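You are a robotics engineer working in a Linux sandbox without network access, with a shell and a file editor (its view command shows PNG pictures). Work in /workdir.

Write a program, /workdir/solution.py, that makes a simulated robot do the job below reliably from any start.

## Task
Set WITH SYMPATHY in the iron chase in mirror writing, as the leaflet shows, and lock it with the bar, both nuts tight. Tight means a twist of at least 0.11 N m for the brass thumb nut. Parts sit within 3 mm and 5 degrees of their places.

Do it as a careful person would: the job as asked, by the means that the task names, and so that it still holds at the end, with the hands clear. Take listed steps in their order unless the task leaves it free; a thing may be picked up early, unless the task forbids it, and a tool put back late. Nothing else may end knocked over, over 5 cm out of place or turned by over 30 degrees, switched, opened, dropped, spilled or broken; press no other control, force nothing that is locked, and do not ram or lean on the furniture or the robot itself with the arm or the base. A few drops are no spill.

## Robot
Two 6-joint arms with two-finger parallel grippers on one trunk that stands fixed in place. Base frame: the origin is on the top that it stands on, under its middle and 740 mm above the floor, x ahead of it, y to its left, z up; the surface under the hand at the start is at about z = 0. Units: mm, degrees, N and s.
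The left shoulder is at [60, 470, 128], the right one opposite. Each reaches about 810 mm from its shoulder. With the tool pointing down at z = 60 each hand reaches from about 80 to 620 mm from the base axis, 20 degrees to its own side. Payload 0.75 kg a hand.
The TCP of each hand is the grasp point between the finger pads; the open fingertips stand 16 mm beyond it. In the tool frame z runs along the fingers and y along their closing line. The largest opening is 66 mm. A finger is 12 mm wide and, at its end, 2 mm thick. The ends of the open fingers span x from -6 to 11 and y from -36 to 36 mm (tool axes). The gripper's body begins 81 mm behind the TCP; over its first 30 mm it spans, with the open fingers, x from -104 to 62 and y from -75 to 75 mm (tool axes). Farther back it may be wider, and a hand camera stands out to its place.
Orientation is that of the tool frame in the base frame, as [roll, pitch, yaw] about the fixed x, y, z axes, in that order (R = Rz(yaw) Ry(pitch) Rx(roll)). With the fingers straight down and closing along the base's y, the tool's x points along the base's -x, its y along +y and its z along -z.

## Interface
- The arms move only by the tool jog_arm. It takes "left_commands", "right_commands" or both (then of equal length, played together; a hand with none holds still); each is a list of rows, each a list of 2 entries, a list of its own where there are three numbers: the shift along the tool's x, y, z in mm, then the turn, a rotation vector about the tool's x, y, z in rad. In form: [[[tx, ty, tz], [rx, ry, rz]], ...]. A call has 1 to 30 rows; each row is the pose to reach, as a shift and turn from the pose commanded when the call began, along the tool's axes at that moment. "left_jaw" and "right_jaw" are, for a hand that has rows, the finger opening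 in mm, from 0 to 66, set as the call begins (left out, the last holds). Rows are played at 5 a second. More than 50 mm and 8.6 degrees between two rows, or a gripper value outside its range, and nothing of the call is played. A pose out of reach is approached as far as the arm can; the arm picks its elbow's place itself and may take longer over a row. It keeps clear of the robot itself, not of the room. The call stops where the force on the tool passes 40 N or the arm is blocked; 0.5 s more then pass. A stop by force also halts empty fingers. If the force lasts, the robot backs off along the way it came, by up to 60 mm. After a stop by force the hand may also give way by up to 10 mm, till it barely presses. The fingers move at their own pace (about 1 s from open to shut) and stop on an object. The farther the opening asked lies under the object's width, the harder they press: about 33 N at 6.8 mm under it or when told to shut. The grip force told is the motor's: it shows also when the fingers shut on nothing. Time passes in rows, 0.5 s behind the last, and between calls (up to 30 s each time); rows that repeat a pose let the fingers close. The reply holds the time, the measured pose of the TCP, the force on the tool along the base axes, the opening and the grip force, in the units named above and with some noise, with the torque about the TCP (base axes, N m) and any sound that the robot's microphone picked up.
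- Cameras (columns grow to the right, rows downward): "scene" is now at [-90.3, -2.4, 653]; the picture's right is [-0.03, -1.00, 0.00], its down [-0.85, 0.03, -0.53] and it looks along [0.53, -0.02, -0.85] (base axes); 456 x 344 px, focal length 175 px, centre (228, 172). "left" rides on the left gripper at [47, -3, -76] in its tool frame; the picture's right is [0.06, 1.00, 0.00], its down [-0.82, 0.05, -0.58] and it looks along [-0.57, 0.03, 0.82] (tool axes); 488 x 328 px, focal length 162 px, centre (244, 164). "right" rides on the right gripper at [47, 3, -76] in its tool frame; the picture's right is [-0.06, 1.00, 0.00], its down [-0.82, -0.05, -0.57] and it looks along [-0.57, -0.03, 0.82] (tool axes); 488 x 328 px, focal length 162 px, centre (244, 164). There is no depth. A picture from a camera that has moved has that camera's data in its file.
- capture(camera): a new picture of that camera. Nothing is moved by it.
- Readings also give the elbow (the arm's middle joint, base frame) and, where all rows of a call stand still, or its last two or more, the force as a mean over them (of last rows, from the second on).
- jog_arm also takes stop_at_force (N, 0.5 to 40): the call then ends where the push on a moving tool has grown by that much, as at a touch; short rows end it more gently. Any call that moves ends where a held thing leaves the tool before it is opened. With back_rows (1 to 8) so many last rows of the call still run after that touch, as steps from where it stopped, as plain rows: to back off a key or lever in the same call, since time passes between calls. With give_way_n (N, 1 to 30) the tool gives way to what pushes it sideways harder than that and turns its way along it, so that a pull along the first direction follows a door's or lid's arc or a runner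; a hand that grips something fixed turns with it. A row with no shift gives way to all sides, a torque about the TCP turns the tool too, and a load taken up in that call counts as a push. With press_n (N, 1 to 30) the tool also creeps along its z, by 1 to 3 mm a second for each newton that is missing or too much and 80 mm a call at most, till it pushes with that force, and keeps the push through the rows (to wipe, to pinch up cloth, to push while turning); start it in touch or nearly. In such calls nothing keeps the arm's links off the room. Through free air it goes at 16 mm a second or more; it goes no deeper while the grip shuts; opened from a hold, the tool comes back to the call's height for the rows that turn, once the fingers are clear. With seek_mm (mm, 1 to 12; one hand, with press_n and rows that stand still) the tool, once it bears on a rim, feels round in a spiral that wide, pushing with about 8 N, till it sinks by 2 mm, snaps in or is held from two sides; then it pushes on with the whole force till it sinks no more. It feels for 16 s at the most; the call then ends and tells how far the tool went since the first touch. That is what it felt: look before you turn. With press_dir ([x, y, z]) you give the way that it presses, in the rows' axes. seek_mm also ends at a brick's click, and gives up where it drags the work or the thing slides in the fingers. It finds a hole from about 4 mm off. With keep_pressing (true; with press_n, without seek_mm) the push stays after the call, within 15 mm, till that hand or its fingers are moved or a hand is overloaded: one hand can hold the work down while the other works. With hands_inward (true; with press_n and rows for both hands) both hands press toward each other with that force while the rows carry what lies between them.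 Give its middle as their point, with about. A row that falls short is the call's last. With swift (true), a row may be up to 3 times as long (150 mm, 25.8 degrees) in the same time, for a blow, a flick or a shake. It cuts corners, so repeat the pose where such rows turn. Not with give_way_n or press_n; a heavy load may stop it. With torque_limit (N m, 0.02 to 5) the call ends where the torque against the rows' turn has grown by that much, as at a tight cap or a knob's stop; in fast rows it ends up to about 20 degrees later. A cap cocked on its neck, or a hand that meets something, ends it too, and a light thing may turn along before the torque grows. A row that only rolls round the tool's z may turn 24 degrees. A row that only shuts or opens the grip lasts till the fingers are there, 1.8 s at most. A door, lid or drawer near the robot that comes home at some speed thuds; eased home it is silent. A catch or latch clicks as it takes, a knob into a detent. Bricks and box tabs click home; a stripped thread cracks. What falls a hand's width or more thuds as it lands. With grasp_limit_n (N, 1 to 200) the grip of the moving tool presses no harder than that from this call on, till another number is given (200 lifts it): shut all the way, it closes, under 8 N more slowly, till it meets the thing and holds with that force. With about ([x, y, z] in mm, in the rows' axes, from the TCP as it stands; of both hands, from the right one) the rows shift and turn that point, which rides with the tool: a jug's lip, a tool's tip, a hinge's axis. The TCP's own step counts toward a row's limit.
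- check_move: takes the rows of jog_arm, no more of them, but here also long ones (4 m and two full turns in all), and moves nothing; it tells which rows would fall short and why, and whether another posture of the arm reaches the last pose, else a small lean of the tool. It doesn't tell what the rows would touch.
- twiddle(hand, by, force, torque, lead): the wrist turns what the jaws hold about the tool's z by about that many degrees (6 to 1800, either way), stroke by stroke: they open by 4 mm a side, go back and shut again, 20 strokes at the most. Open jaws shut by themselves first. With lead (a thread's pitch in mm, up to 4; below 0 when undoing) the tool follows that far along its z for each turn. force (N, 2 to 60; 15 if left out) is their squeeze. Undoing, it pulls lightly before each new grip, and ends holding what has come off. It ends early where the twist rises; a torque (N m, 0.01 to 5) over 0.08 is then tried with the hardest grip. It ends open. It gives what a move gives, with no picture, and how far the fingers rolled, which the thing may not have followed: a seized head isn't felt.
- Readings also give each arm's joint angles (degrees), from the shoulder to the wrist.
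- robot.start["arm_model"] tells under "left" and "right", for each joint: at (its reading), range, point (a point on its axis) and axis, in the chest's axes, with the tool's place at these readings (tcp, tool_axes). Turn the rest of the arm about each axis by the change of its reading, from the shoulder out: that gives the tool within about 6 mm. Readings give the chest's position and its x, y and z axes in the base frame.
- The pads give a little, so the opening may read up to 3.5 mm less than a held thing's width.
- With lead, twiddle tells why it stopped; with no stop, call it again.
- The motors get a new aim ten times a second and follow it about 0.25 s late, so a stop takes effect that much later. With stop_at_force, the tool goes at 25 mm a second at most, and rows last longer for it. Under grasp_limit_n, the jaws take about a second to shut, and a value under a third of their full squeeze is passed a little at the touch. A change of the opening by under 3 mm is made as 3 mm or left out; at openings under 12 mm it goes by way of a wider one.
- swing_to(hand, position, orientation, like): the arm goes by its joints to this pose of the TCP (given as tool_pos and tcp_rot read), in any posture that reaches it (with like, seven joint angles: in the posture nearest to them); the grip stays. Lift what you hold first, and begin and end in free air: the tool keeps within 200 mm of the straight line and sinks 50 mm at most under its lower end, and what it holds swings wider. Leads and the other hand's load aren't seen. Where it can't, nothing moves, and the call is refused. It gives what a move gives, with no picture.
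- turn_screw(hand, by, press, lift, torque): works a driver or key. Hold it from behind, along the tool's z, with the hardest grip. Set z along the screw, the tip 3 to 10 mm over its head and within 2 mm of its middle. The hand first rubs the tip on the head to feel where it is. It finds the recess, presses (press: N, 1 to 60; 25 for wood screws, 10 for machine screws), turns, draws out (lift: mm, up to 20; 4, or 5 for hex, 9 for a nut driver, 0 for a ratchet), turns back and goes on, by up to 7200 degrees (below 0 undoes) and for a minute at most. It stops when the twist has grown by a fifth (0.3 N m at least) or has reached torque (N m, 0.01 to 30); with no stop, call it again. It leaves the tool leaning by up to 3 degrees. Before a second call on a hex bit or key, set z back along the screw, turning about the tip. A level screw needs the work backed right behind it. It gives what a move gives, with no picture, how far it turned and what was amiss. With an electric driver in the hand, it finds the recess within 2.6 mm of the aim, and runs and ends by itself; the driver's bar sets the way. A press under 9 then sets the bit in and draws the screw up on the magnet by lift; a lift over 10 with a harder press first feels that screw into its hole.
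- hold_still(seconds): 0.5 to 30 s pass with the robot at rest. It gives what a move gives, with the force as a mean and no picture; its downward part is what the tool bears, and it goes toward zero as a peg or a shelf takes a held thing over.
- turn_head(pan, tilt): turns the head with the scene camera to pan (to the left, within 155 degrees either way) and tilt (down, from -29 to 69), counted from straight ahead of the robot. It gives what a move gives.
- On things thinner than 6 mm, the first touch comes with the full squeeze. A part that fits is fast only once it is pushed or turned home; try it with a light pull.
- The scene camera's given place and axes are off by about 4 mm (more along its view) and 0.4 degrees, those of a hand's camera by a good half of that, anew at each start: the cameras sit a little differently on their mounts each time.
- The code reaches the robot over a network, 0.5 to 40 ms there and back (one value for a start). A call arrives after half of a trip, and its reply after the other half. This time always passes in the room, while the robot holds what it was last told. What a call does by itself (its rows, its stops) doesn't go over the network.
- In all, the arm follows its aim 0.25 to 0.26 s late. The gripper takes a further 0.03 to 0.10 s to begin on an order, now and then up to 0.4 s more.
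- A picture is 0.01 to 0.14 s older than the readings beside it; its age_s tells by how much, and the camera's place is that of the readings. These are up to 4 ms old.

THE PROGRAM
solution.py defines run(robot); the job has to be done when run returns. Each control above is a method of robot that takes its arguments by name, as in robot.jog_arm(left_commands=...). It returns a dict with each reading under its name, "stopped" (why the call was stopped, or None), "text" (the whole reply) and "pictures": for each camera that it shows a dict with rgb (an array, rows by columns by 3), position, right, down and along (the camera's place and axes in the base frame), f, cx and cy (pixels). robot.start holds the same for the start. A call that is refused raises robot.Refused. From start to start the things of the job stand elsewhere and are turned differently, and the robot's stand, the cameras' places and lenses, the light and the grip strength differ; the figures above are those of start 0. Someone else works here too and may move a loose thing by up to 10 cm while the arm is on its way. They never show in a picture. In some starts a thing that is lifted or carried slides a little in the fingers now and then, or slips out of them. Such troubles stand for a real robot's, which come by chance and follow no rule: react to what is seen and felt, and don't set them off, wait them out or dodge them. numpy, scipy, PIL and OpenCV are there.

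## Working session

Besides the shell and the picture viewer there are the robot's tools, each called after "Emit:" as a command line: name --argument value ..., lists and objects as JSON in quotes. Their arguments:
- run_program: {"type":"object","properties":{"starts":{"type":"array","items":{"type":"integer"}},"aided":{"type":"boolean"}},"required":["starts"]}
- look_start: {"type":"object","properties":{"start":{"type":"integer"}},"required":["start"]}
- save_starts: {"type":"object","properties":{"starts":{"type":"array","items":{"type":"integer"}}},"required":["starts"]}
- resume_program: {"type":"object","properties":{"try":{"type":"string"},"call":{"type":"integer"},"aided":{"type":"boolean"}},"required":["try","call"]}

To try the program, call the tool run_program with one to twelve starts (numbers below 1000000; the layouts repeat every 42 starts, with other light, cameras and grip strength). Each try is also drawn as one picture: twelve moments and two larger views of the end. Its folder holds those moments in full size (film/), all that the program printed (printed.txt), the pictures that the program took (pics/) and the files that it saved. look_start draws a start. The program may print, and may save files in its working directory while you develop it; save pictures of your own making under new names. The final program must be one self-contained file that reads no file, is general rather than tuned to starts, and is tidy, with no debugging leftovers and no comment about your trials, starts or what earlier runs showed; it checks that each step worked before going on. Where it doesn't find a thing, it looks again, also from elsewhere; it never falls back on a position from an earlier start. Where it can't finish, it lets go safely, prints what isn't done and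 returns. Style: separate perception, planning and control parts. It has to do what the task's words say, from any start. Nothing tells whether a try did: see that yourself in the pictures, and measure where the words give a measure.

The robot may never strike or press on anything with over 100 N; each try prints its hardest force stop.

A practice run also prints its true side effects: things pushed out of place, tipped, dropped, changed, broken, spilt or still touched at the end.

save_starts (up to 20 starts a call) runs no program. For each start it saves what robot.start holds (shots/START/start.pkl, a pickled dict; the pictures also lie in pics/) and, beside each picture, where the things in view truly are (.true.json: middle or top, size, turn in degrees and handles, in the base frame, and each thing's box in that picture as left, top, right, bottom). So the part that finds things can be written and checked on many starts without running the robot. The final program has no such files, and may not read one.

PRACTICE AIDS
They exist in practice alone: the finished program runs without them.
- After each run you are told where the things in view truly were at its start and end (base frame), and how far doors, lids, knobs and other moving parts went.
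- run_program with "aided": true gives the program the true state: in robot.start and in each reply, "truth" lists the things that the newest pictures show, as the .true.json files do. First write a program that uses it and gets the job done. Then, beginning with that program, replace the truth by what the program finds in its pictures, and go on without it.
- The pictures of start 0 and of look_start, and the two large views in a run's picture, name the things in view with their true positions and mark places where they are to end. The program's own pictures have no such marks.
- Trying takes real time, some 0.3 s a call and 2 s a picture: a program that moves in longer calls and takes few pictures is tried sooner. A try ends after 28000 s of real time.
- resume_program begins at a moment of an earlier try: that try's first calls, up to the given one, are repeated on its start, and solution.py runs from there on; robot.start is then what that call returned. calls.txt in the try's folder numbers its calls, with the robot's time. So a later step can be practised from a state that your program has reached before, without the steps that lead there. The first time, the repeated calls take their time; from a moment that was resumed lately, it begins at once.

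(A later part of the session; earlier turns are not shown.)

```bash
cd /workdir; ls; wc -l src/*
```

```text
dev
pics
runs
shots
solution.py
src
start0
tmp
    94 src/10_geometry.py
   207 src/20_shapes.py
   306 src/30_camera.py
   349 src/40_parts.py
    54 src/50_chain.py
   307 src/60_plan.py
   176 src/70_arm.py
   453 src/80_job.py
  1946 total
```

```bash
cd /workdir; cat src/10_* src/20_*
```

```text
"""Sets WITH SYMPATHY in the iron chase in mirror writing and locks it with the bar and both nuts.

All places are in the mat's frame: origin on the table under the mat's middle, x away from the robot,
z up; lengths in mm, angles in rad. The file has four parts: shapes, perception, planning and control.
"""
import collections
import functools
import itertools

import cv2
import numpy as np
from scipy import ndimage
from scipy.spatial.transform import Rotation

DEG = np.pi / 180
UP = np.array([0.0, 0.0, 1.0])


# ======================================================================================================
# Shapes
# ======================================================================================================

def rx(a):
    c, s = np.cos(a), np.sin(a)
    return np.array([[1, 0, 0], [0, c, -s], [0, s, c]])


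def ry(a):
    c, s = np.cos(a), np.sin(a)
    return np.array([[c, 0, s], [0, 1, 0], [-s, 0, c]])


def rz(a):
    c, s = np.cos(a), np.sin(a)
    return np.array([[c, -s, 0], [s, c, 0], [0, 0, 1]])


def turn(vector):
    return cv2.Rodrigues(np.array(vector, float))[0]


def turn_vector(rotation):
    return Rotation.from_matrix(rotation).as_rotvec()


def pose(rotation=None, position=(0, 0, 0)):
    result = np.eye(4)
    if rotation is not None:
        result[:3, :3] = rotation
    result[:3, 3] = position
    return result


def shift(x=0.0, y=0.0, z=0.0):
    return pose(position=(x, y, z))


def inverse(frame):
    return pose(frame[:3, :3].T, -frame[:3, :3].T @ frame[:3, 3])


def apply(frame, points):
    return np.asarray(points) @ frame[:3, :3].T + frame[:3, 3]


def nudged(frame, step):
    """The frame shifted by step[:3] and turned about its own origin by step[3:6], in outer axes."""
    return pose(turn(step[3:6]) @ frame[:3, :3], frame[:3, 3] + step[:3])


def difference(frame, other):
    """The step that nudges other into frame."""
    return np.r_[frame[:3, 3] - other[:3, 3], turn_vector(frame[:3, :3] @ other[:3, :3].T)]


def heading(frame):
    return np.arctan2(frame[1, 0], frame[0, 0])


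def lean(frame):
    return np.arccos(np.clip(frame[2, 2], -1, 1))


def unit(vectors):
    return vectors / np.maximum(np.linalg.norm(vectors, axis=-1, keepdims=True), 1e-9)


def lattice(*axes):
    return np.stack(np.meshgrid(*axes, indexing='ij'), -1).reshape(-1, len(axes))


def tool_down(yaw, tilt=0.0):
    """Tool axes with the fingers down and the camera looking along yaw; tilt leans the tips that way."""
    return rz(yaw) @ ry(np.pi - tilt)


MAT_HALF = np.array([139.0, 399.0])
MAT_TOP = 11.0
GRID_PITCH = 20.0

HIDDEN, MAT, PLAIN, STEEL, WOOD, BRASS = range(6)
ANY_TINT, REDDER, YELLOWER, DARKER = np.array([[0, 0, 0], [1, -1, 0], [0.5, 0.5, -1], [-0.3, -0.3, -0.3]])

BLOCK_DEPTH, BLOCK_HEIGHT, GLYPH_HEIGHT = 29.8, 23.0, 2.4
BLOCK_WIDTHS = {'butterfly': 44.4, 'W': 28.9, 'I': 11.7, 'T': 18.9, 'H': 21.9,
                'S': 17.9, 'Y': 20.85, 'M': 27.0, 'P': 19.5, 'A': 22.85}
ROWS = (['butterfly', *'WITH', 'butterfly'], [*'SYMPATHY'])

# The mirrored glyphs as x, y pairs, clockwise, holes counter-clockwise; of a symmetric one the right half.
GLYPHS = {
    'butterfly': ['1.8 5.1 7.5 8.5 12.7 9.9 17.4 10.1 19.7 8.4 18.7 5.7 13.7 1.7 10.4 -2.7 9 -6.9 3 -9.4'],
    'W': ['2.1 12.2 5.7 -3.5 8.9 12.2 12.6 12.2 7.8 -12.2 3.5 -12.2 0.1 4'],
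    'I': ['2.7 12.3 2.7 -12.3'],
    'T': ['8 12.5 8 8.4 2 8.4 2 -12.3'],
    'H': ['4.9 2.6 4.9 12.3 9.4 12.3 9.4 -12.3 4.9 -12.3 4.9 -1.8'],
    'Y': ['0.1 2.6 4.4 12.3 8.8 12.3 2 -2.2 2 -12.3'],
    'M': ['0.1 -5 5.6 12.2 11.7 12.2 11.7 -12.1 7.7 -12.1 7.7 5 1.7 -12.1'],
    'A': ['2.3 12.3 9.9 -12.3 5.6 -12.3 3.9 -6.4', '2.6 -2.1 0.1 6.5'],
    'S': ['-0.5 12.2 3.6 11.4 5.8 8.8 6.4 4.5 4.9 0.7 -2.2 -2.9 -3.6 -5.4 -2.4 -8 0.2 -8.6 2.2 -7.9 3.3 -5.5 7.1 -5.5 '
          '5.4 -10.3 1.3 -12.4 -4 -11.7 -6.7 -8.9 -7.6 -5 -6.1 -0.6 1.3 3.2 2.8 5.5 1.9 7.9 -1.5 8.4 -3.2 5.9 -6.8 5.9 '
          '-4.9 10.7'],
    'P': ['7.9 12.3 7.9 -12.3 3.8 -12.3 3.8 -3.2 -1.5 -3.2 -4.8 -2.3 -7.1 0.5 -7.9 4.6 -7.1 8.7 -4.8 11.5 -1.5 12.3',
          '3.8 8.2 -1.3 8.2 -3.2 6.8 -3.7 4.6 -3.2 2.3 -1.3 0.9 3.8 0.9'],
}

# The chase's x axis points to its closed wall; heights count from its middle.
CHASE_HALF = np.array([65.2, 99.1, 9.3])
CHASE_BACK, CHASE_SIDE, CHASE_FLOOR = 52.6, 86.4, -3.0
STUD_X, STUD_Y, STUD_TOP = -47.5, 55.0, 20.7
STRIP_HALF = np.array([6.75, 85.25, 6.4])
BAR_HALF = np.array([11.0, 85.5, 7.5])
NUT_HALF = np.array([12.8, 12.8, 10.5])


def rectangle(x, y):
    return np.array([[x, y], [x, -y], [-x, -y], [-x, y]])


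def circle(radius, sides, centre=(0, 0)):
    angles = np.arange(sides) * 2 * np.pi / sides
    return np.c_[np.sin(angles), np.cos(angles)] * radius / np.cos(np.pi / sides) ** 0.5 + centre


def edge(start, end, first, second, outward, tint, least=0.02):
    """Samples of an edge that shows where both normals face the eye, with more of the tint on its inner side."""
    length = np.linalg.norm(end - start)
    count = int(np.ceil(length / (2.5 + length / 40))) if length > 1 else 0
    places = (np.arange(count)[:, None] + 0.5) / max(count, 1)
    places = 0.5 + (places - 0.5) * max(1 - 1.5 / (length + 1e-9), 0)
    rest = np.r_[(end - start) / max(count, 1), first, second, outward, tint, least]
    return np.c_[start + (end - start) * places, np.tile(rest, (count, 1))]


def sides_of(polygon):
    corners = np.c_[polygon, np.zeros(len(polygon))]
    ends = np.roll(corners, -1, axis=0)
    normals = unit(np.cross(UP, ends - corners))
    return zip(corners, ends, normals, np.roll(normals, 1, axis=0))


def prism(polygon, low, high, tint, crease=ANY_TINT):
    """The outline and the creases of an upright prism."""
    edges = []
    for start, end, side, before in sides_of(polygon):
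        meetings = [(start + high * UP, end + high * UP, UP, side), (start + low * UP, end + low * UP, -UP, side),
                    (start + low * UP, start + high * UP, before, side)]
        for a, b, first, second in meetings:
            edges += [edge(a, b, first, -second, second, tint, 0), edge(a, b, -first, second, first, tint, 0)]
            if first @ second < 0.5:
                edges.append(edge(a, b, first, second, second, crease, 0.15))
    return edges


def relief(polygon, low, high, tint, up=UP):
    """The outline of a figure that stands out of a face, or lies in it."""
    return [edge(start + height * UP, end + height * UP, up, sign * side, side, tint, 0)
            for start, end, side, _ in sides_of(polygon) for height, sign in ((low, 1), (high, -1))]


class Shape:
    """A part's size, colour class, solid boxes (centre and half size) and edges."""

    def __init__(self, name, half, colour, edges, boxes=None):
        self.name, self.half, self.colour = name, np.array(half, float), colour
        self.boxes = np.array([(np.zeros(3), half)] if boxes is None else boxes, float)
        self.corners = lattice(*[(-1, 1)] * 3) * self.half
        self.edges = np.vstack(edges)


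def block_shape(name):
    half = np.array([BLOCK_WIDTHS[name], BLOCK_DEPTH, BLOCK_HEIGHT]) / 2
    shoulder = half[2] - GLYPH_HEIGHT
    outlines = [np.array(text.split(), float).reshape(-1, 2) for text in GLYPHS[name]]
    outlines = [np.vstack([line, line[::-1] * (-1, 1)]) if line[:, 0].min() > 0 else line for line in outlines]
    edges = prism(rectangle(*half[:2]), -half[2], shoulder, YELLOWER)
    edges += [part for line in outlines for part in relief(line, shoulder, half[2], -YELLOWER)]
    shape = Shape(name, half, WOOD, edges, [(-GLYPH_HEIGHT / 2 * UP, half - GLYPH_HEIGHT / 2 * UP)])
    canvas = np.zeros((32 * 8, 48 * 8), np.float32)
    cv2.fillPoly(canvas, [np.round((line + (24, 16)) * 8 - 0.5).astype(np.int32) for line in outlines], 1)
    shape.ink = cv2.resize(cv2.GaussianBlur(canvas, (0, 0), 10), (48, 32), interpolation=cv2.INTER_AREA).T.ravel()
    return shape


def chase_shape():
    x, y, z = CHASE_HALF
    rim = np.array([[x, y], [x, -y], [-x, -y], [-x, -CHASE_SIDE], [CHASE_BACK, -CHASE_SIDE],
                    [CHASE_BACK, CHASE_SIDE], [-x, CHASE_SIDE], [-x, y]])
    edges = []
    for index, (start, end, side, _) in enumerate(sides_of(rim)):
        outer = index not in (3, 4, 5)
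        edges += [edge(start + z * UP, end + z * UP, UP, -side, side, REDDER if outer else ANY_TINT),
                  edge(start + z * UP, end + z * UP, UP, side, side, ANY_TINT, 0.15)]
        foot = -z * UP if outer else CHASE_FLOOR * UP
        edges.append(edge(start + foot, end + foot, UP, side, side, ANY_TINT, 0.15))
    lip = np.array([[-x, -CHASE_SIDE, CHASE_FLOOR], [-x, CHASE_SIDE, CHASE_FLOOR]])
    edges.append(edge(*lip, UP, UP, np.array([-1, 0, 0]), ANY_TINT))
    wall = (y - CHASE_SIDE) / 2
    boxes = [((0, 0, (CHASE_FLOOR - z) / 2), (x, y, (CHASE_FLOOR + z) / 2)), ((x - wall, 0, 0), (wall, y, z))]
    for sign in (-1, 1):
        boxes += [((0, sign * (y - wall), 0), (x, wall, z)), ((STUD_X, sign * STUD_Y, STUD_TOP - 12), (3, 3, 12))]
    return Shape('chase', CHASE_HALF, STEEL, edges, boxes)


def bar_shape():
    edges = prism(rectangle(*BAR_HALF[:2]), -BAR_HALF[2], BAR_HALF[2], ANY_TINT)
    for sign, face in itertools.product((-1, 1), (-1, 1)):
        edges += relief(circle(3.3, 10, (0, sign * STUD_Y)), face * BAR_HALF[2], face * BAR_HALF[2], DARKER, face * UP)
    return Shape('bar', BAR_HALF, STEEL, edges)


def nut_shape():
    radius, _, top = NUT_HALF
    edges = prism(circle(radius, 24), top - 12, top, YELLOWER, YELLOWER) + relief(circle(3, 10), top, top, DARKER)
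    boxes = [((0, 0, top - 6), (0.8 * radius, 0.8 * radius, 6)), ((0, 0, 0), (5, 5, top))]
    return Shape('nut', NUT_HALF, BRASS, edges, boxes)


BLOCKS = {name: block_shape(name) for name in BLOCK_WIDTHS}
STRIP = Shape('strip', STRIP_HALF, WOOD, prism(rectangle(*STRIP_HALF[:2]), -STRIP_HALF[2], STRIP_HALF[2], REDDER))
CHASE, BAR, NUT = chase_shape(), bar_shape(), nut_shape()

# A finger's outline as the hand camera sees it, in tool axes; y counts from the half opening.
TIP = np.array([3.8, 0.0, 16.1])
FINGER = np.array([[-17.1, 4.5, -28.9], [-1.25, 0.1, 16.1], [8.85, 0.1, 16.1], [8.85, 2.1, 15], [14.5, 14.55, -13],
                   [29, 16, -47.5], [29, 90, -47.5], [-9, 90, -90], [-40, 10, -90]])


def fingers_shape(opening):
    edges = []
    for side in (-1, 1):
        outline = (FINGER + (0, opening / 2, 0)) * (1, side, 1)
        for index, outward in ((0, (0, -side, 0)), (1, (0, -side, 0)), (3, (1, 0, 1))):
            edges.append(edge(*outline[index:index + 2], -UP, -UP, np.array(outward), DARKER))
    return Shape('fingers', np.zeros(3), HIDDEN, edges)


class Part:
    """A thing of the job and its pose."""

    def __init__(self, shape, frame):
        self.shape, self.frame = shape, frame
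        self.match = self.gain = self.support = 0.0
        self.views, self.information = [], None
        self.flat = self.set = self.sure = False
        self.studies = 0

    @property
    def centre(self):
        return self.frame[:3, 3]

    def solids(self):
        return [(self.frame @ shift(*centre), half) for centre, half in self.shape.boxes]


MAT_SOLID = (shift(z=MAT_TOP / 2), np.r_[MAT_HALF + 1, MAT_TOP / 2])
LEAFLET_SOLID = (shift(160, -40) @ pose(ry(14 * DEG)) @ shift(60, 0, 130), np.array([60, 240, 150]))
Slot = collections.namedtuple('Slot', 'shape frame spare')


def lay_out():
    """The parts' places in the chase in the leaflet's order, with the room left beside each."""
    slots, x = [], CHASE_BACK
    for row in ROWS:
        y = -CHASE_SIDE
        for shape in map(BLOCKS.get, row):
            y += 2 * shape.half[0]
            middle = x - BLOCK_DEPTH / 2, y - shape.half[0], CHASE_FLOOR + shape.half[2]
            slots.append(Slot(shape, pose(rz(-np.pi / 2), middle), CHASE_SIDE - y))
        x -= BLOCK_DEPTH + 2 * STRIP_HALF[0]
        slots.append(Slot(STRIP, shift(x + STRIP_HALF[0], 0, CHASE_FLOOR + STRIP_HALF[2]), x - STUD_X - 3))
    slots.append(Slot(BAR, shift(STUD_X, 0, CHASE_FLOOR + BAR_HALF[2]), 0))
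    return slots + [Slot(NUT, shift(STUD_X, y, CHASE_FLOOR + 2 * BAR_HALF[2] + NUT_HALF[2]), 0) for y in (-STUD_Y, STUD_Y)]


def symmetries(shape):
    step = 30 if shape is NUT else 180 if shape in (STRIP, BAR, BLOCKS['I']) else 360
    return [pose(rz(yaw * DEG)) for yaw in range(0, 360, step)]


SLOTS = lay_out()
NEEDED = collections.Counter([CHASE] + [slot.shape for slot in SLOTS])
```

```bash
cd /workdir; cat src/30_*
```

```text
# ======================================================================================================
# Perception: cameras and the mat
# ======================================================================================================

def reported_pose(picture):
    left, _, right = np.linalg.svd(np.array([picture['right'], picture['down'], picture['along']]).T)
    return pose(left @ right, picture['position'])


class View:
    """A picture with its camera's pose and lens (focal length and centre)."""

    def __init__(self, rgb, frame, lens):
        self.rgb, self.frame, self.lens = rgb, frame, np.array(lens, float)
        smooth = cv2.GaussianBlur(rgb.astype(np.float32), (0, 0), 1.0) + 4
        red, green, blue = np.moveaxis(smooth, -1, 0)
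        self.green = (green > 1.25 * red) & (green > 1.02 * blue) & (green > 25)
        self.pale = (smooth.min(-1) > 0.72 * smooth.max(-1)) & (green > 85)

    def rays(self, pixels):
        flat = (pixels - self.lens[1:]) / self.lens[0]
        return np.concatenate([flat, np.ones(flat.shape[:-1] + (1,))], -1)

    def on_level(self, pixels, height):
        rays = self.rays(pixels) @ self.frame[:3, :3].T
        reach = (height - self.frame[2, 3]) / np.minimum(rays[..., 2], -1e-3)
        return self.frame[:3, 3] + rays * reach[..., None]

    def project(self, points):
        local = (points - self.frame[:3, 3]) @ self.frame[:3, :3]
        return self.lens[1:] + self.lens[0] * local[..., :2] / np.maximum(local[..., 2:], 0.1)

    def colour_cast(self):
        """The gains of red, green and blue that give the mat its true colour; None without enough mat."""
        mat = self.rgb[::3, ::3][self.green[::3, ::3]] + 2.0
        return np.exp([-0.42, 0, -0.21]) / np.median(mat / mat[:, 1:2], axis=0) if len(mat) > 800 else None

    def classify(self, balance, mount, opening):
        """Labels each pixel by its colour, and as hidden where the fingers are."""
        self.balance = balance
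        smooth = (cv2.GaussianBlur(self.rgb.astype(np.float32), (0, 0), 0.8) + 2) * np.float32(balance)
        red, yellow = np.log(smooth[..., 0] / smooth[..., 1]), np.log(smooth[..., 1] / smooth[..., 2])
        warm = red + 0.12 * np.maximum(yellow, 0) > 0.1
        labels = np.where(red < -0.2, MAT, PLAIN).astype(np.uint8)
        corners = self.frame[:3, :3].T @ (np.c_[rectangle(*MAT_HALF - 3), [MAT_TOP] * 4] - self.frame[:3, 3]).T
        rays = self.rays(lattice(np.arange(0.0, labels.shape[1], 4), np.arange(0.0, labels.shape[0], 4)) + 2)
        over_mat = (rays @ np.cross(corners.T, np.roll(corners.T, -1, axis=0)).T > 0).all(1)
        over_mat = cv2.resize(np.uint8(over_mat).reshape(-1, labels.shape[0] // 4).T, labels.shape[::-1])
        labels[(labels == PLAIN) & (over_mat > 0)] = STEEL
        labels[warm] = WOOD
        labels[ndimage.binary_fill_holes(warm) & ~warm & (red > -0.1) & (cv2.blur(np.float32(warm), (21, 21)) > 0.4)] = WOOD
        labels[(red > -0.15) & (yellow > np.interp(smooth[..., 1], (160, 215, 240), (0.68, 0.55, 0.17)))] = BRASS
        for side in (-1, 1):
            outline = np.int32(self.project(apply(self.frame @ inverse(mount), (FINGER + (0, opening / 2, 0)) * (1, side, 1))))
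            cv2.fillPoly(labels, [outline], HIDDEN)
            cv2.polylines(labels, [outline], True, HIDDEN, 5)
        labels[:2] = labels[-2:] = labels[:, :2] = labels[:, -2:] = HIDDEN
        self.labels, self.yellow = labels, np.int8(np.clip(100 * yellow, -120, 120))
        del self.green, self.pale

    def labels_at(self, points, image=None):
        columns, rows = np.clip(self.project(points), 0, np.array(self.labels.shape[::-1]) - 1).astype(int).T
        return (self.labels if image is None else image)[rows, columns]


def mat_misfit(view, mats, stride):
    """For each mat pose (x, y, yaw): how many pixels are green beside that mat or pale upon it."""
    rows, columns = np.mgrid[0:view.green.shape[0]:stride, 0:view.green.shape[1]:stride].reshape(2, -1)
    points = view.on_level(np.c_[columns, rows] + 0.5, MAT_TOP)
    near = np.linalg.norm(points - view.frame[:3, 3], axis=1) < 2.8 * view.frame[2, 3]
    green, pale = points[near & view.green[rows, columns]], points[near & view.pale[rows, columns]]

    def beyond(some, mat):
        return (np.abs((some[:, :2] - mat[:2]) @ rz(mat[2])[:2, :2]) - MAT_HALF).max(1, initial=-1e3)

    return np.array([(beyond(green, mat) > 1).sum() + (beyond(pale, mat) < -1).sum() for mat in mats])


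def find_mat(picture):
    """The mat's frame in the robot's base frame, from a scene picture; None if it isn't in view."""
    view = View(picture['rgb'], reported_pose(picture), (picture['f'], picture['cx'], picture['cy']))
    solid = cv2.morphologyEx(view.green.astype(np.uint8), cv2.MORPH_OPEN, np.ones((3, 3), np.uint8))
    labels, count = ndimage.label(ndimage.binary_dilation(solid, iterations=4))
    if count == 0:
        return None
    rows, columns = np.nonzero(solid * (labels == np.bincount(labels[solid > 0]).argmax()))
    if len(rows) < 2500:
        return None
    points = view.on_level(np.c_[columns, rows] + 0.5, MAT_TOP)[:, :2]
    corners = cv2.boxPoints(cv2.minAreaRect(points.astype(np.float32)))
    across = min(corners[1] - corners[0], corners[2] - corners[1], key=np.linalg.norm)
    mat = np.r_[corners.mean(0), np.arctan(across[1] / across[0])]
    for step in (32, 16, 8, 4, 2, 2, 1):
        choices = mat + lattice(*[(0, -1, 1)] * 3) * [step / 2, step, step / 800]
        mat = choices[mat_misfit(view, choices, 1).argmin()]
    return pose(rz(mat[2]), (mat[0], mat[1], 0))


class GridFit:
    """Finds a hand camera's pose from the lines printed on the mat."""

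    def __init__(self, view):
        self.view = view
        grey = view.rgb.astype(np.float32) @ np.float32([0.3, 0.5, 0.2])
        grey = np.log(cv2.GaussianBlur(grey, (0, 0), 1.1) + 4)
        gx, gy = cv2.Sobel(grey, -1, 1, 0) / 8, cv2.Sobel(grey, -1, 0, 1) / 8
        xx, yy, xy = (cv2.Sobel(grey, -1, *order) / 4 for order in ((2, 0), (0, 2), (1, 1)))
        ridge = np.maximum(np.hypot((xx - yy) / 2, xy) - (xx + yy) / 2, 0)
        angle = np.arctan2(cv2.GaussianBlur(-xy * ridge, (0, 0), 2),
                           cv2.GaussianBlur((yy - xx) / 2 * ridge, (0, 0), 2)) / 2
        nx, ny = np.cos(angle), np.sin(angle)
        crest = -(xx * nx * nx + 2 * xy * nx * ny + yy * ny * ny)
        offset = (gx * nx + gy * ny) / np.maximum(crest, 1e-6)
        inner = cv2.erode(view.green.astype(np.uint8), np.ones((9, 9), np.uint8))
        crest = (crest * inner * (np.abs(offset) < 0.6))[2:-2, 2:-2]
        rows, columns = np.nonzero(crest > 0.004)
        order = np.argsort(-crest[rows, columns])[:2000]
        self.weight = np.minimum(crest[rows, columns][order] / 0.03, 1)
        at = (rows[order] + 2, columns[order] + 2)
        self.pixels = np.c_[at[1] + offset[at] * nx[at], at[0] + offset[at] * ny[at]] + 0.5
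        self.tangents = np.c_[ny[at], -nx[at]]

    def _marks(self):
        """Each mark's ray, the axis that its line crosses, its place on that axis and its weight."""
        view = self.view
        points = view.on_level(self.pixels, MAT_TOP)
        along = np.abs(unit(view.on_level(self.pixels + self.tangents, MAT_TOP) - points))
        axis = (along[:, 0] > along[:, 1]).astype(int)
        near = np.linalg.norm(points - view.frame[:3, 3], axis=1) < 3.2 * (view.frame[2, 3] - MAT_TOP)
        weight = self.weight * near * (along.max(1) > 0.93)
        return view.rays(self.pixels), axis, points[np.arange(len(axis)), axis], weight

    def search(self, angle, depth):
        """Turns and lifts the camera, within these bounds, till the marks fall on a regular grid."""
        frame = self.view.frame
        rays, axis, _, weight = self._marks()
        rays = unit(rays) @ frame[:3, :3].T
        used = np.nonzero((weight > 0) & (rays[:, 2] < -0.45))[0][:600]
        rays, axis, weight = rays[used].astype(np.float32), axis[used], weight[used].astype(np.float32)
        height = frame[2, 3] - MAT_TOP
        count = int(np.ceil(angle / (np.clip(200 / height, 0.8, 1.4) * DEG)))
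        turns = lattice(*[np.linspace(-angle, angle, 2 * count + 1)] * 3)
        turns = Rotation.from_rotvec(turns[np.linalg.norm(turns, axis=1) <= 1.2 * angle]).as_matrix()
        turned = rays @ turns.astype(np.float32).transpose(0, 2, 1)
        slope = np.where(axis == 0, turned[..., 0], turned[..., 1]) / -turned[..., 2]
        families = np.c_[weight * (axis == 0), weight * (axis == 1)]
        lifts = np.linspace(-depth, depth, 2 * int(np.ceil(depth / 4)) + 1)
        scores = []
        for lift in lifts:
            phase = slope * np.float32((height + lift) * 2 * np.pi / GRID_PITCH)
            scores.append(np.hypot(np.cos(phase) @ families, np.sin(phase) @ families).sum(1))
        i, j = np.unravel_index(np.argmax(scores), (len(lifts), len(turns)))
        self.view.frame = pose(turns[j] @ frame[:3, :3], frame[:3, 3] + lifts[i] * UP)

    def choose_cell(self, expected, spread):
        """Slides the camera onto the grid; the mat's outline and the expected place say which cell."""
        _, axis, place, weight = self._marks()
        wave = -weight * np.exp(2j * np.pi * place / GRID_PITCH)
        slide = np.array([-np.angle(wave[axis == k].sum()) for k in (0, 1)]) * GRID_PITCH / (2 * np.pi)
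        slides = slide + lattice(*[(-GRID_PITCH, 0, GRID_PITCH)] * 2)
        cost = mat_misfit(self.view, np.c_[-slides, np.zeros(len(slides))], 4) / 4
        cost = cost + (((self.view.frame[:2, 3] + slides - expected[:2, 3]) / spread) ** 2).sum(1) / 2
        self.view.frame = shift(*slides[cost.argmin()]) @ self.view.frame

    def refine(self, expected, covariance):
        """Fits the pose. Returns the number of marks that fit and their information on pose and lens."""
        view, prior = self.view, np.linalg.inv(covariance)
        for width in (2.5, 1.5, 1.0, 0.7, 0.5, 0.5):
            rays, axis, place, weight = self._marks()
            rotation, origin, each = view.frame[:3, :3], view.frame[:3, 3], np.arange(len(axis))
            normal = np.zeros_like(rays)
            normal[each, axis] = origin[2] - MAT_TOP
            normal[:, 2] = (np.floor(place / GRID_PITCH) + 0.5) * GRID_PITCH - origin[axis]
            local, outer = normal @ rotation, rays @ rotation.T
            scale = view.lens[0] / np.hypot(local[:, 0], local[:, 1])
            error = scale * (local * rays).sum(1)
            slopes = np.zeros((len(axis), 9))
            slopes[each, axis] = -outer[:, 2]
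            slopes[:, 2] = outer[each, axis]
            slopes[:, 3:6] = np.cross(outer, normal)
            slopes[:, 6:] = -np.c_[(local[:, :2] * rays[:, :2]).sum(1), local[:, :2]] / view.lens[0]
            slopes *= scale[:, None]
            trust = weight / (1 + (error / width) ** 2) ** 2 / 0.6 ** 2
            information = slopes.T @ (slopes * trust[:, None])
            pull = prior @ difference(expected, view.frame) - slopes[:, :6].T @ (trust * error)
            view.frame = nudged(view.frame, np.linalg.solve(information[:6, :6] + prior, pull))
        fitting = (weight > 0) & (np.abs(error) < 0.7)
        share = weight[fitting].sum() / max(weight.sum(), 1e-9)
        count = min((fitting & (axis == 0)).sum(), (fitting & (axis == 1)).sum()) if share > 0.5 else 0
        lens_pull = -slopes[:, 6:].T @ (trust * error)
        return count, information, lens_pull


class Calibration:
    """Learns from hand pictures where an arm's tool and camera truly are for given joint readings."""

    OFFSETS, GAINS, BASE, MOUNT, LENS = slice(0, 6), slice(6, 12), slice(12, 18), slice(18, 24), slice(24, 27)
    SPREAD = np.r_[np.array([1.2, 0.8, 0.8, 3, 2, 2.5]) * DEG, [0.003] * 6, [8, 8, 2], np.array([0.25, 0.25, 0.4]) * DEG,
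                   [2.5] * 3, [0.25 * DEG] * 3, [1.2, 0.7, 0.7]]
    SCATTER = np.diag(np.r_[[0.4] * 3, [0.12 * DEG] * 3] ** 2)

    def __init__(self, chain, base, mount, lens, posture):
        self.chain, self.posture = chain, posture
        self.given_base, self.given_mount, self.given_lens = base @ shift(*chain.shoulder), mount, np.array(lens)
        self.values = np.zeros(len(self.SPREAD))
        self.covariance = np.diag(self.SPREAD ** 2)
        self.sightings, self.finger_sightings, self.casts = [], [], []
        self._unpack()

    def _unpack(self):
        self.shoulder = nudged(self.given_base, self.values[self.BASE])
        self.base = self.shoulder @ shift(*-self.chain.shoulder)
        self.mount = nudged(self.given_mount, self.values[self.MOUNT])
        self.lens = self.given_lens + self.values[self.LENS]

    def _true_joints(self, joints):
        return joints + self.values[self.OFFSETS] + self.values[self.GAINS] * (joints - self.posture)

    def tool(self, joints):
        return self.base @ self.chain.forward(self._true_joints(joints))

    def joints(self, tool):
        """The readings at which the tool truly has this pose."""
        true, gains = self.chain.solve(inverse(self.base) @ tool), self.values[self.GAINS]
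        return (true - self.values[self.OFFSETS] + gains * self.posture) / (1 + gains)

    def _camera(self, joints):
        """The camera's pose, and how it and the lens change with each of the values."""
        tool, axes, pivots = self.chain.links(self._true_joints(joints))
        tool, axes, pivots = self.base @ tool, axes @ self.base[:3, :3].T, apply(self.base, pivots)
        camera = tool @ self.mount
        slopes = np.zeros((9, len(self.values)))
        slopes[:6, self.OFFSETS] = np.c_[np.cross(axes, camera[:3, 3] - pivots), axes].T
        slopes[:6, self.GAINS] = slopes[:6, self.OFFSETS] * (joints - self.posture)
        slopes[:6, self.BASE] = np.eye(6)
        slopes[:3, 15:18] = np.cross(np.eye(3), camera[:3, 3] - self.shoulder[:3, 3]).T
        slopes[:6, self.MOUNT] = np.kron(np.eye(2), tool[:3, :3])
        slopes[6:, self.LENS] = np.eye(3)
        return camera, slopes

    def _solve(self):
        information = np.diag(self.SPREAD ** -2)
        pull = -information @ self.values
        for joints, frame, lens, weight in self.sightings:
            camera, slopes = self._camera(joints)
            error = np.r_[difference(frame, camera), lens - self.lens]
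            weighted = slopes.T @ weight / (1 + error @ weight @ error / 40)
            information, pull = information + weighted @ slopes, pull + weighted @ error
        for fingers, weight in self.finger_sightings:
            seen = self.mount @ fingers
            slopes = np.zeros((6, len(self.values)))
            slopes[:, self.MOUNT] = np.eye(6)
            slopes[:3, 21:24] = np.cross(np.eye(3), seen[:3, 3] - self.mount[:3, 3]).T
            information = information + slopes.T @ weight @ slopes
            pull = pull + slopes.T @ weight @ difference(np.eye(4), seen)
        self.covariance = np.linalg.inv(information)
        self.values = self.values + self.covariance @ pull
        self._unpack()

    def _find_fingers(self, view, opening):
        """Learns how the camera sits on the hand from the outline of the empty fingers."""
        inside = View(view.rgb, self.mount, self.lens)
        inside.labels, inside.balance = np.full(view.rgb.shape[:2], PLAIN), np.ones(3)
        reaches = (2.5, 1.5) if self.finger_sightings else (14, 10, 6, 4, 2.5, 1.5)
        fingers = fit_edges(Part(fingers_shape(opening), np.eye(4)), [inside], [], reaches, [4] * 3 + [0.4 * DEG] * 3)
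        if fingers.match > 0.6:
            scatter = 0.3 * np.linalg.pinv(fingers.information) + np.diag([0.3] * 3 + [0.8 * DEG] * 3) ** 2
            self.finger_sightings.append((inverse(self.mount) @ fingers.frame, np.linalg.inv(scatter)))
            self._solve()

    def _place(self, view, covariance, learn):
        spread, expected = np.sqrt(np.diag(covariance)), view.frame
        grid = GridFit(view)
        if len(grid.pixels) < 100:
            return False
        if spread[3:].max() > 0.3 * DEG:
            grid.search(min(3.5 * spread[3:].max(), 8 * DEG), min(3.5 * spread[2], 24))
        grid.choose_cell(expected, spread[:2] + 1)
        count, information, lens_pull = grid.refine(expected, 4 * covariance)
        error = difference(view.frame, expected)
        if count < 40 or error @ np.linalg.solve(covariance, error) > 70:
            view.frame = expected
            return False
        if learn and count >= 100 and len(self.sightings) < 45:
            measured = np.linalg.inv(information + np.diag([1e-3] * 6 + [0.02] * 3))
            step = measured[:, 6:] @ lens_pull
            measured[:6, :6] += self.SCATTER
            self.sightings.append((view.joints, nudged(view.frame, step), view.lens + step[6:], np.linalg.inv(measured)))
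            for _ in range(6 if len(self.sightings) < 6 else 1):
                self._solve()
        return True

    def locate(self, picture, opening, learn=True):
        """Makes a labelled view of a hand picture, placed by the mat's grid where enough of that is seen."""
        view = View(picture['rgb'], None, self.lens)
        view.calibration, view.picture, view.opening = self, picture, opening
        if learn and opening > 45 and len(self.finger_sightings) < 12:
            self._find_fingers(view, opening)
        view.joints = self.chain.solve(reported_pose(picture) @ inverse(self.given_mount))
        view.frame, slopes = self._camera(view.joints)
        view.located = self._place(view, (slopes @ self.covariance @ slopes.T)[:6, :6] + 2 * self.SCATTER, learn)
        self.casts += [cast for cast in [view.colour_cast()] if cast is not None]
        view.classify(np.median(self.casts or [np.ones(3)], axis=0), self.mount, opening)
        return view
```

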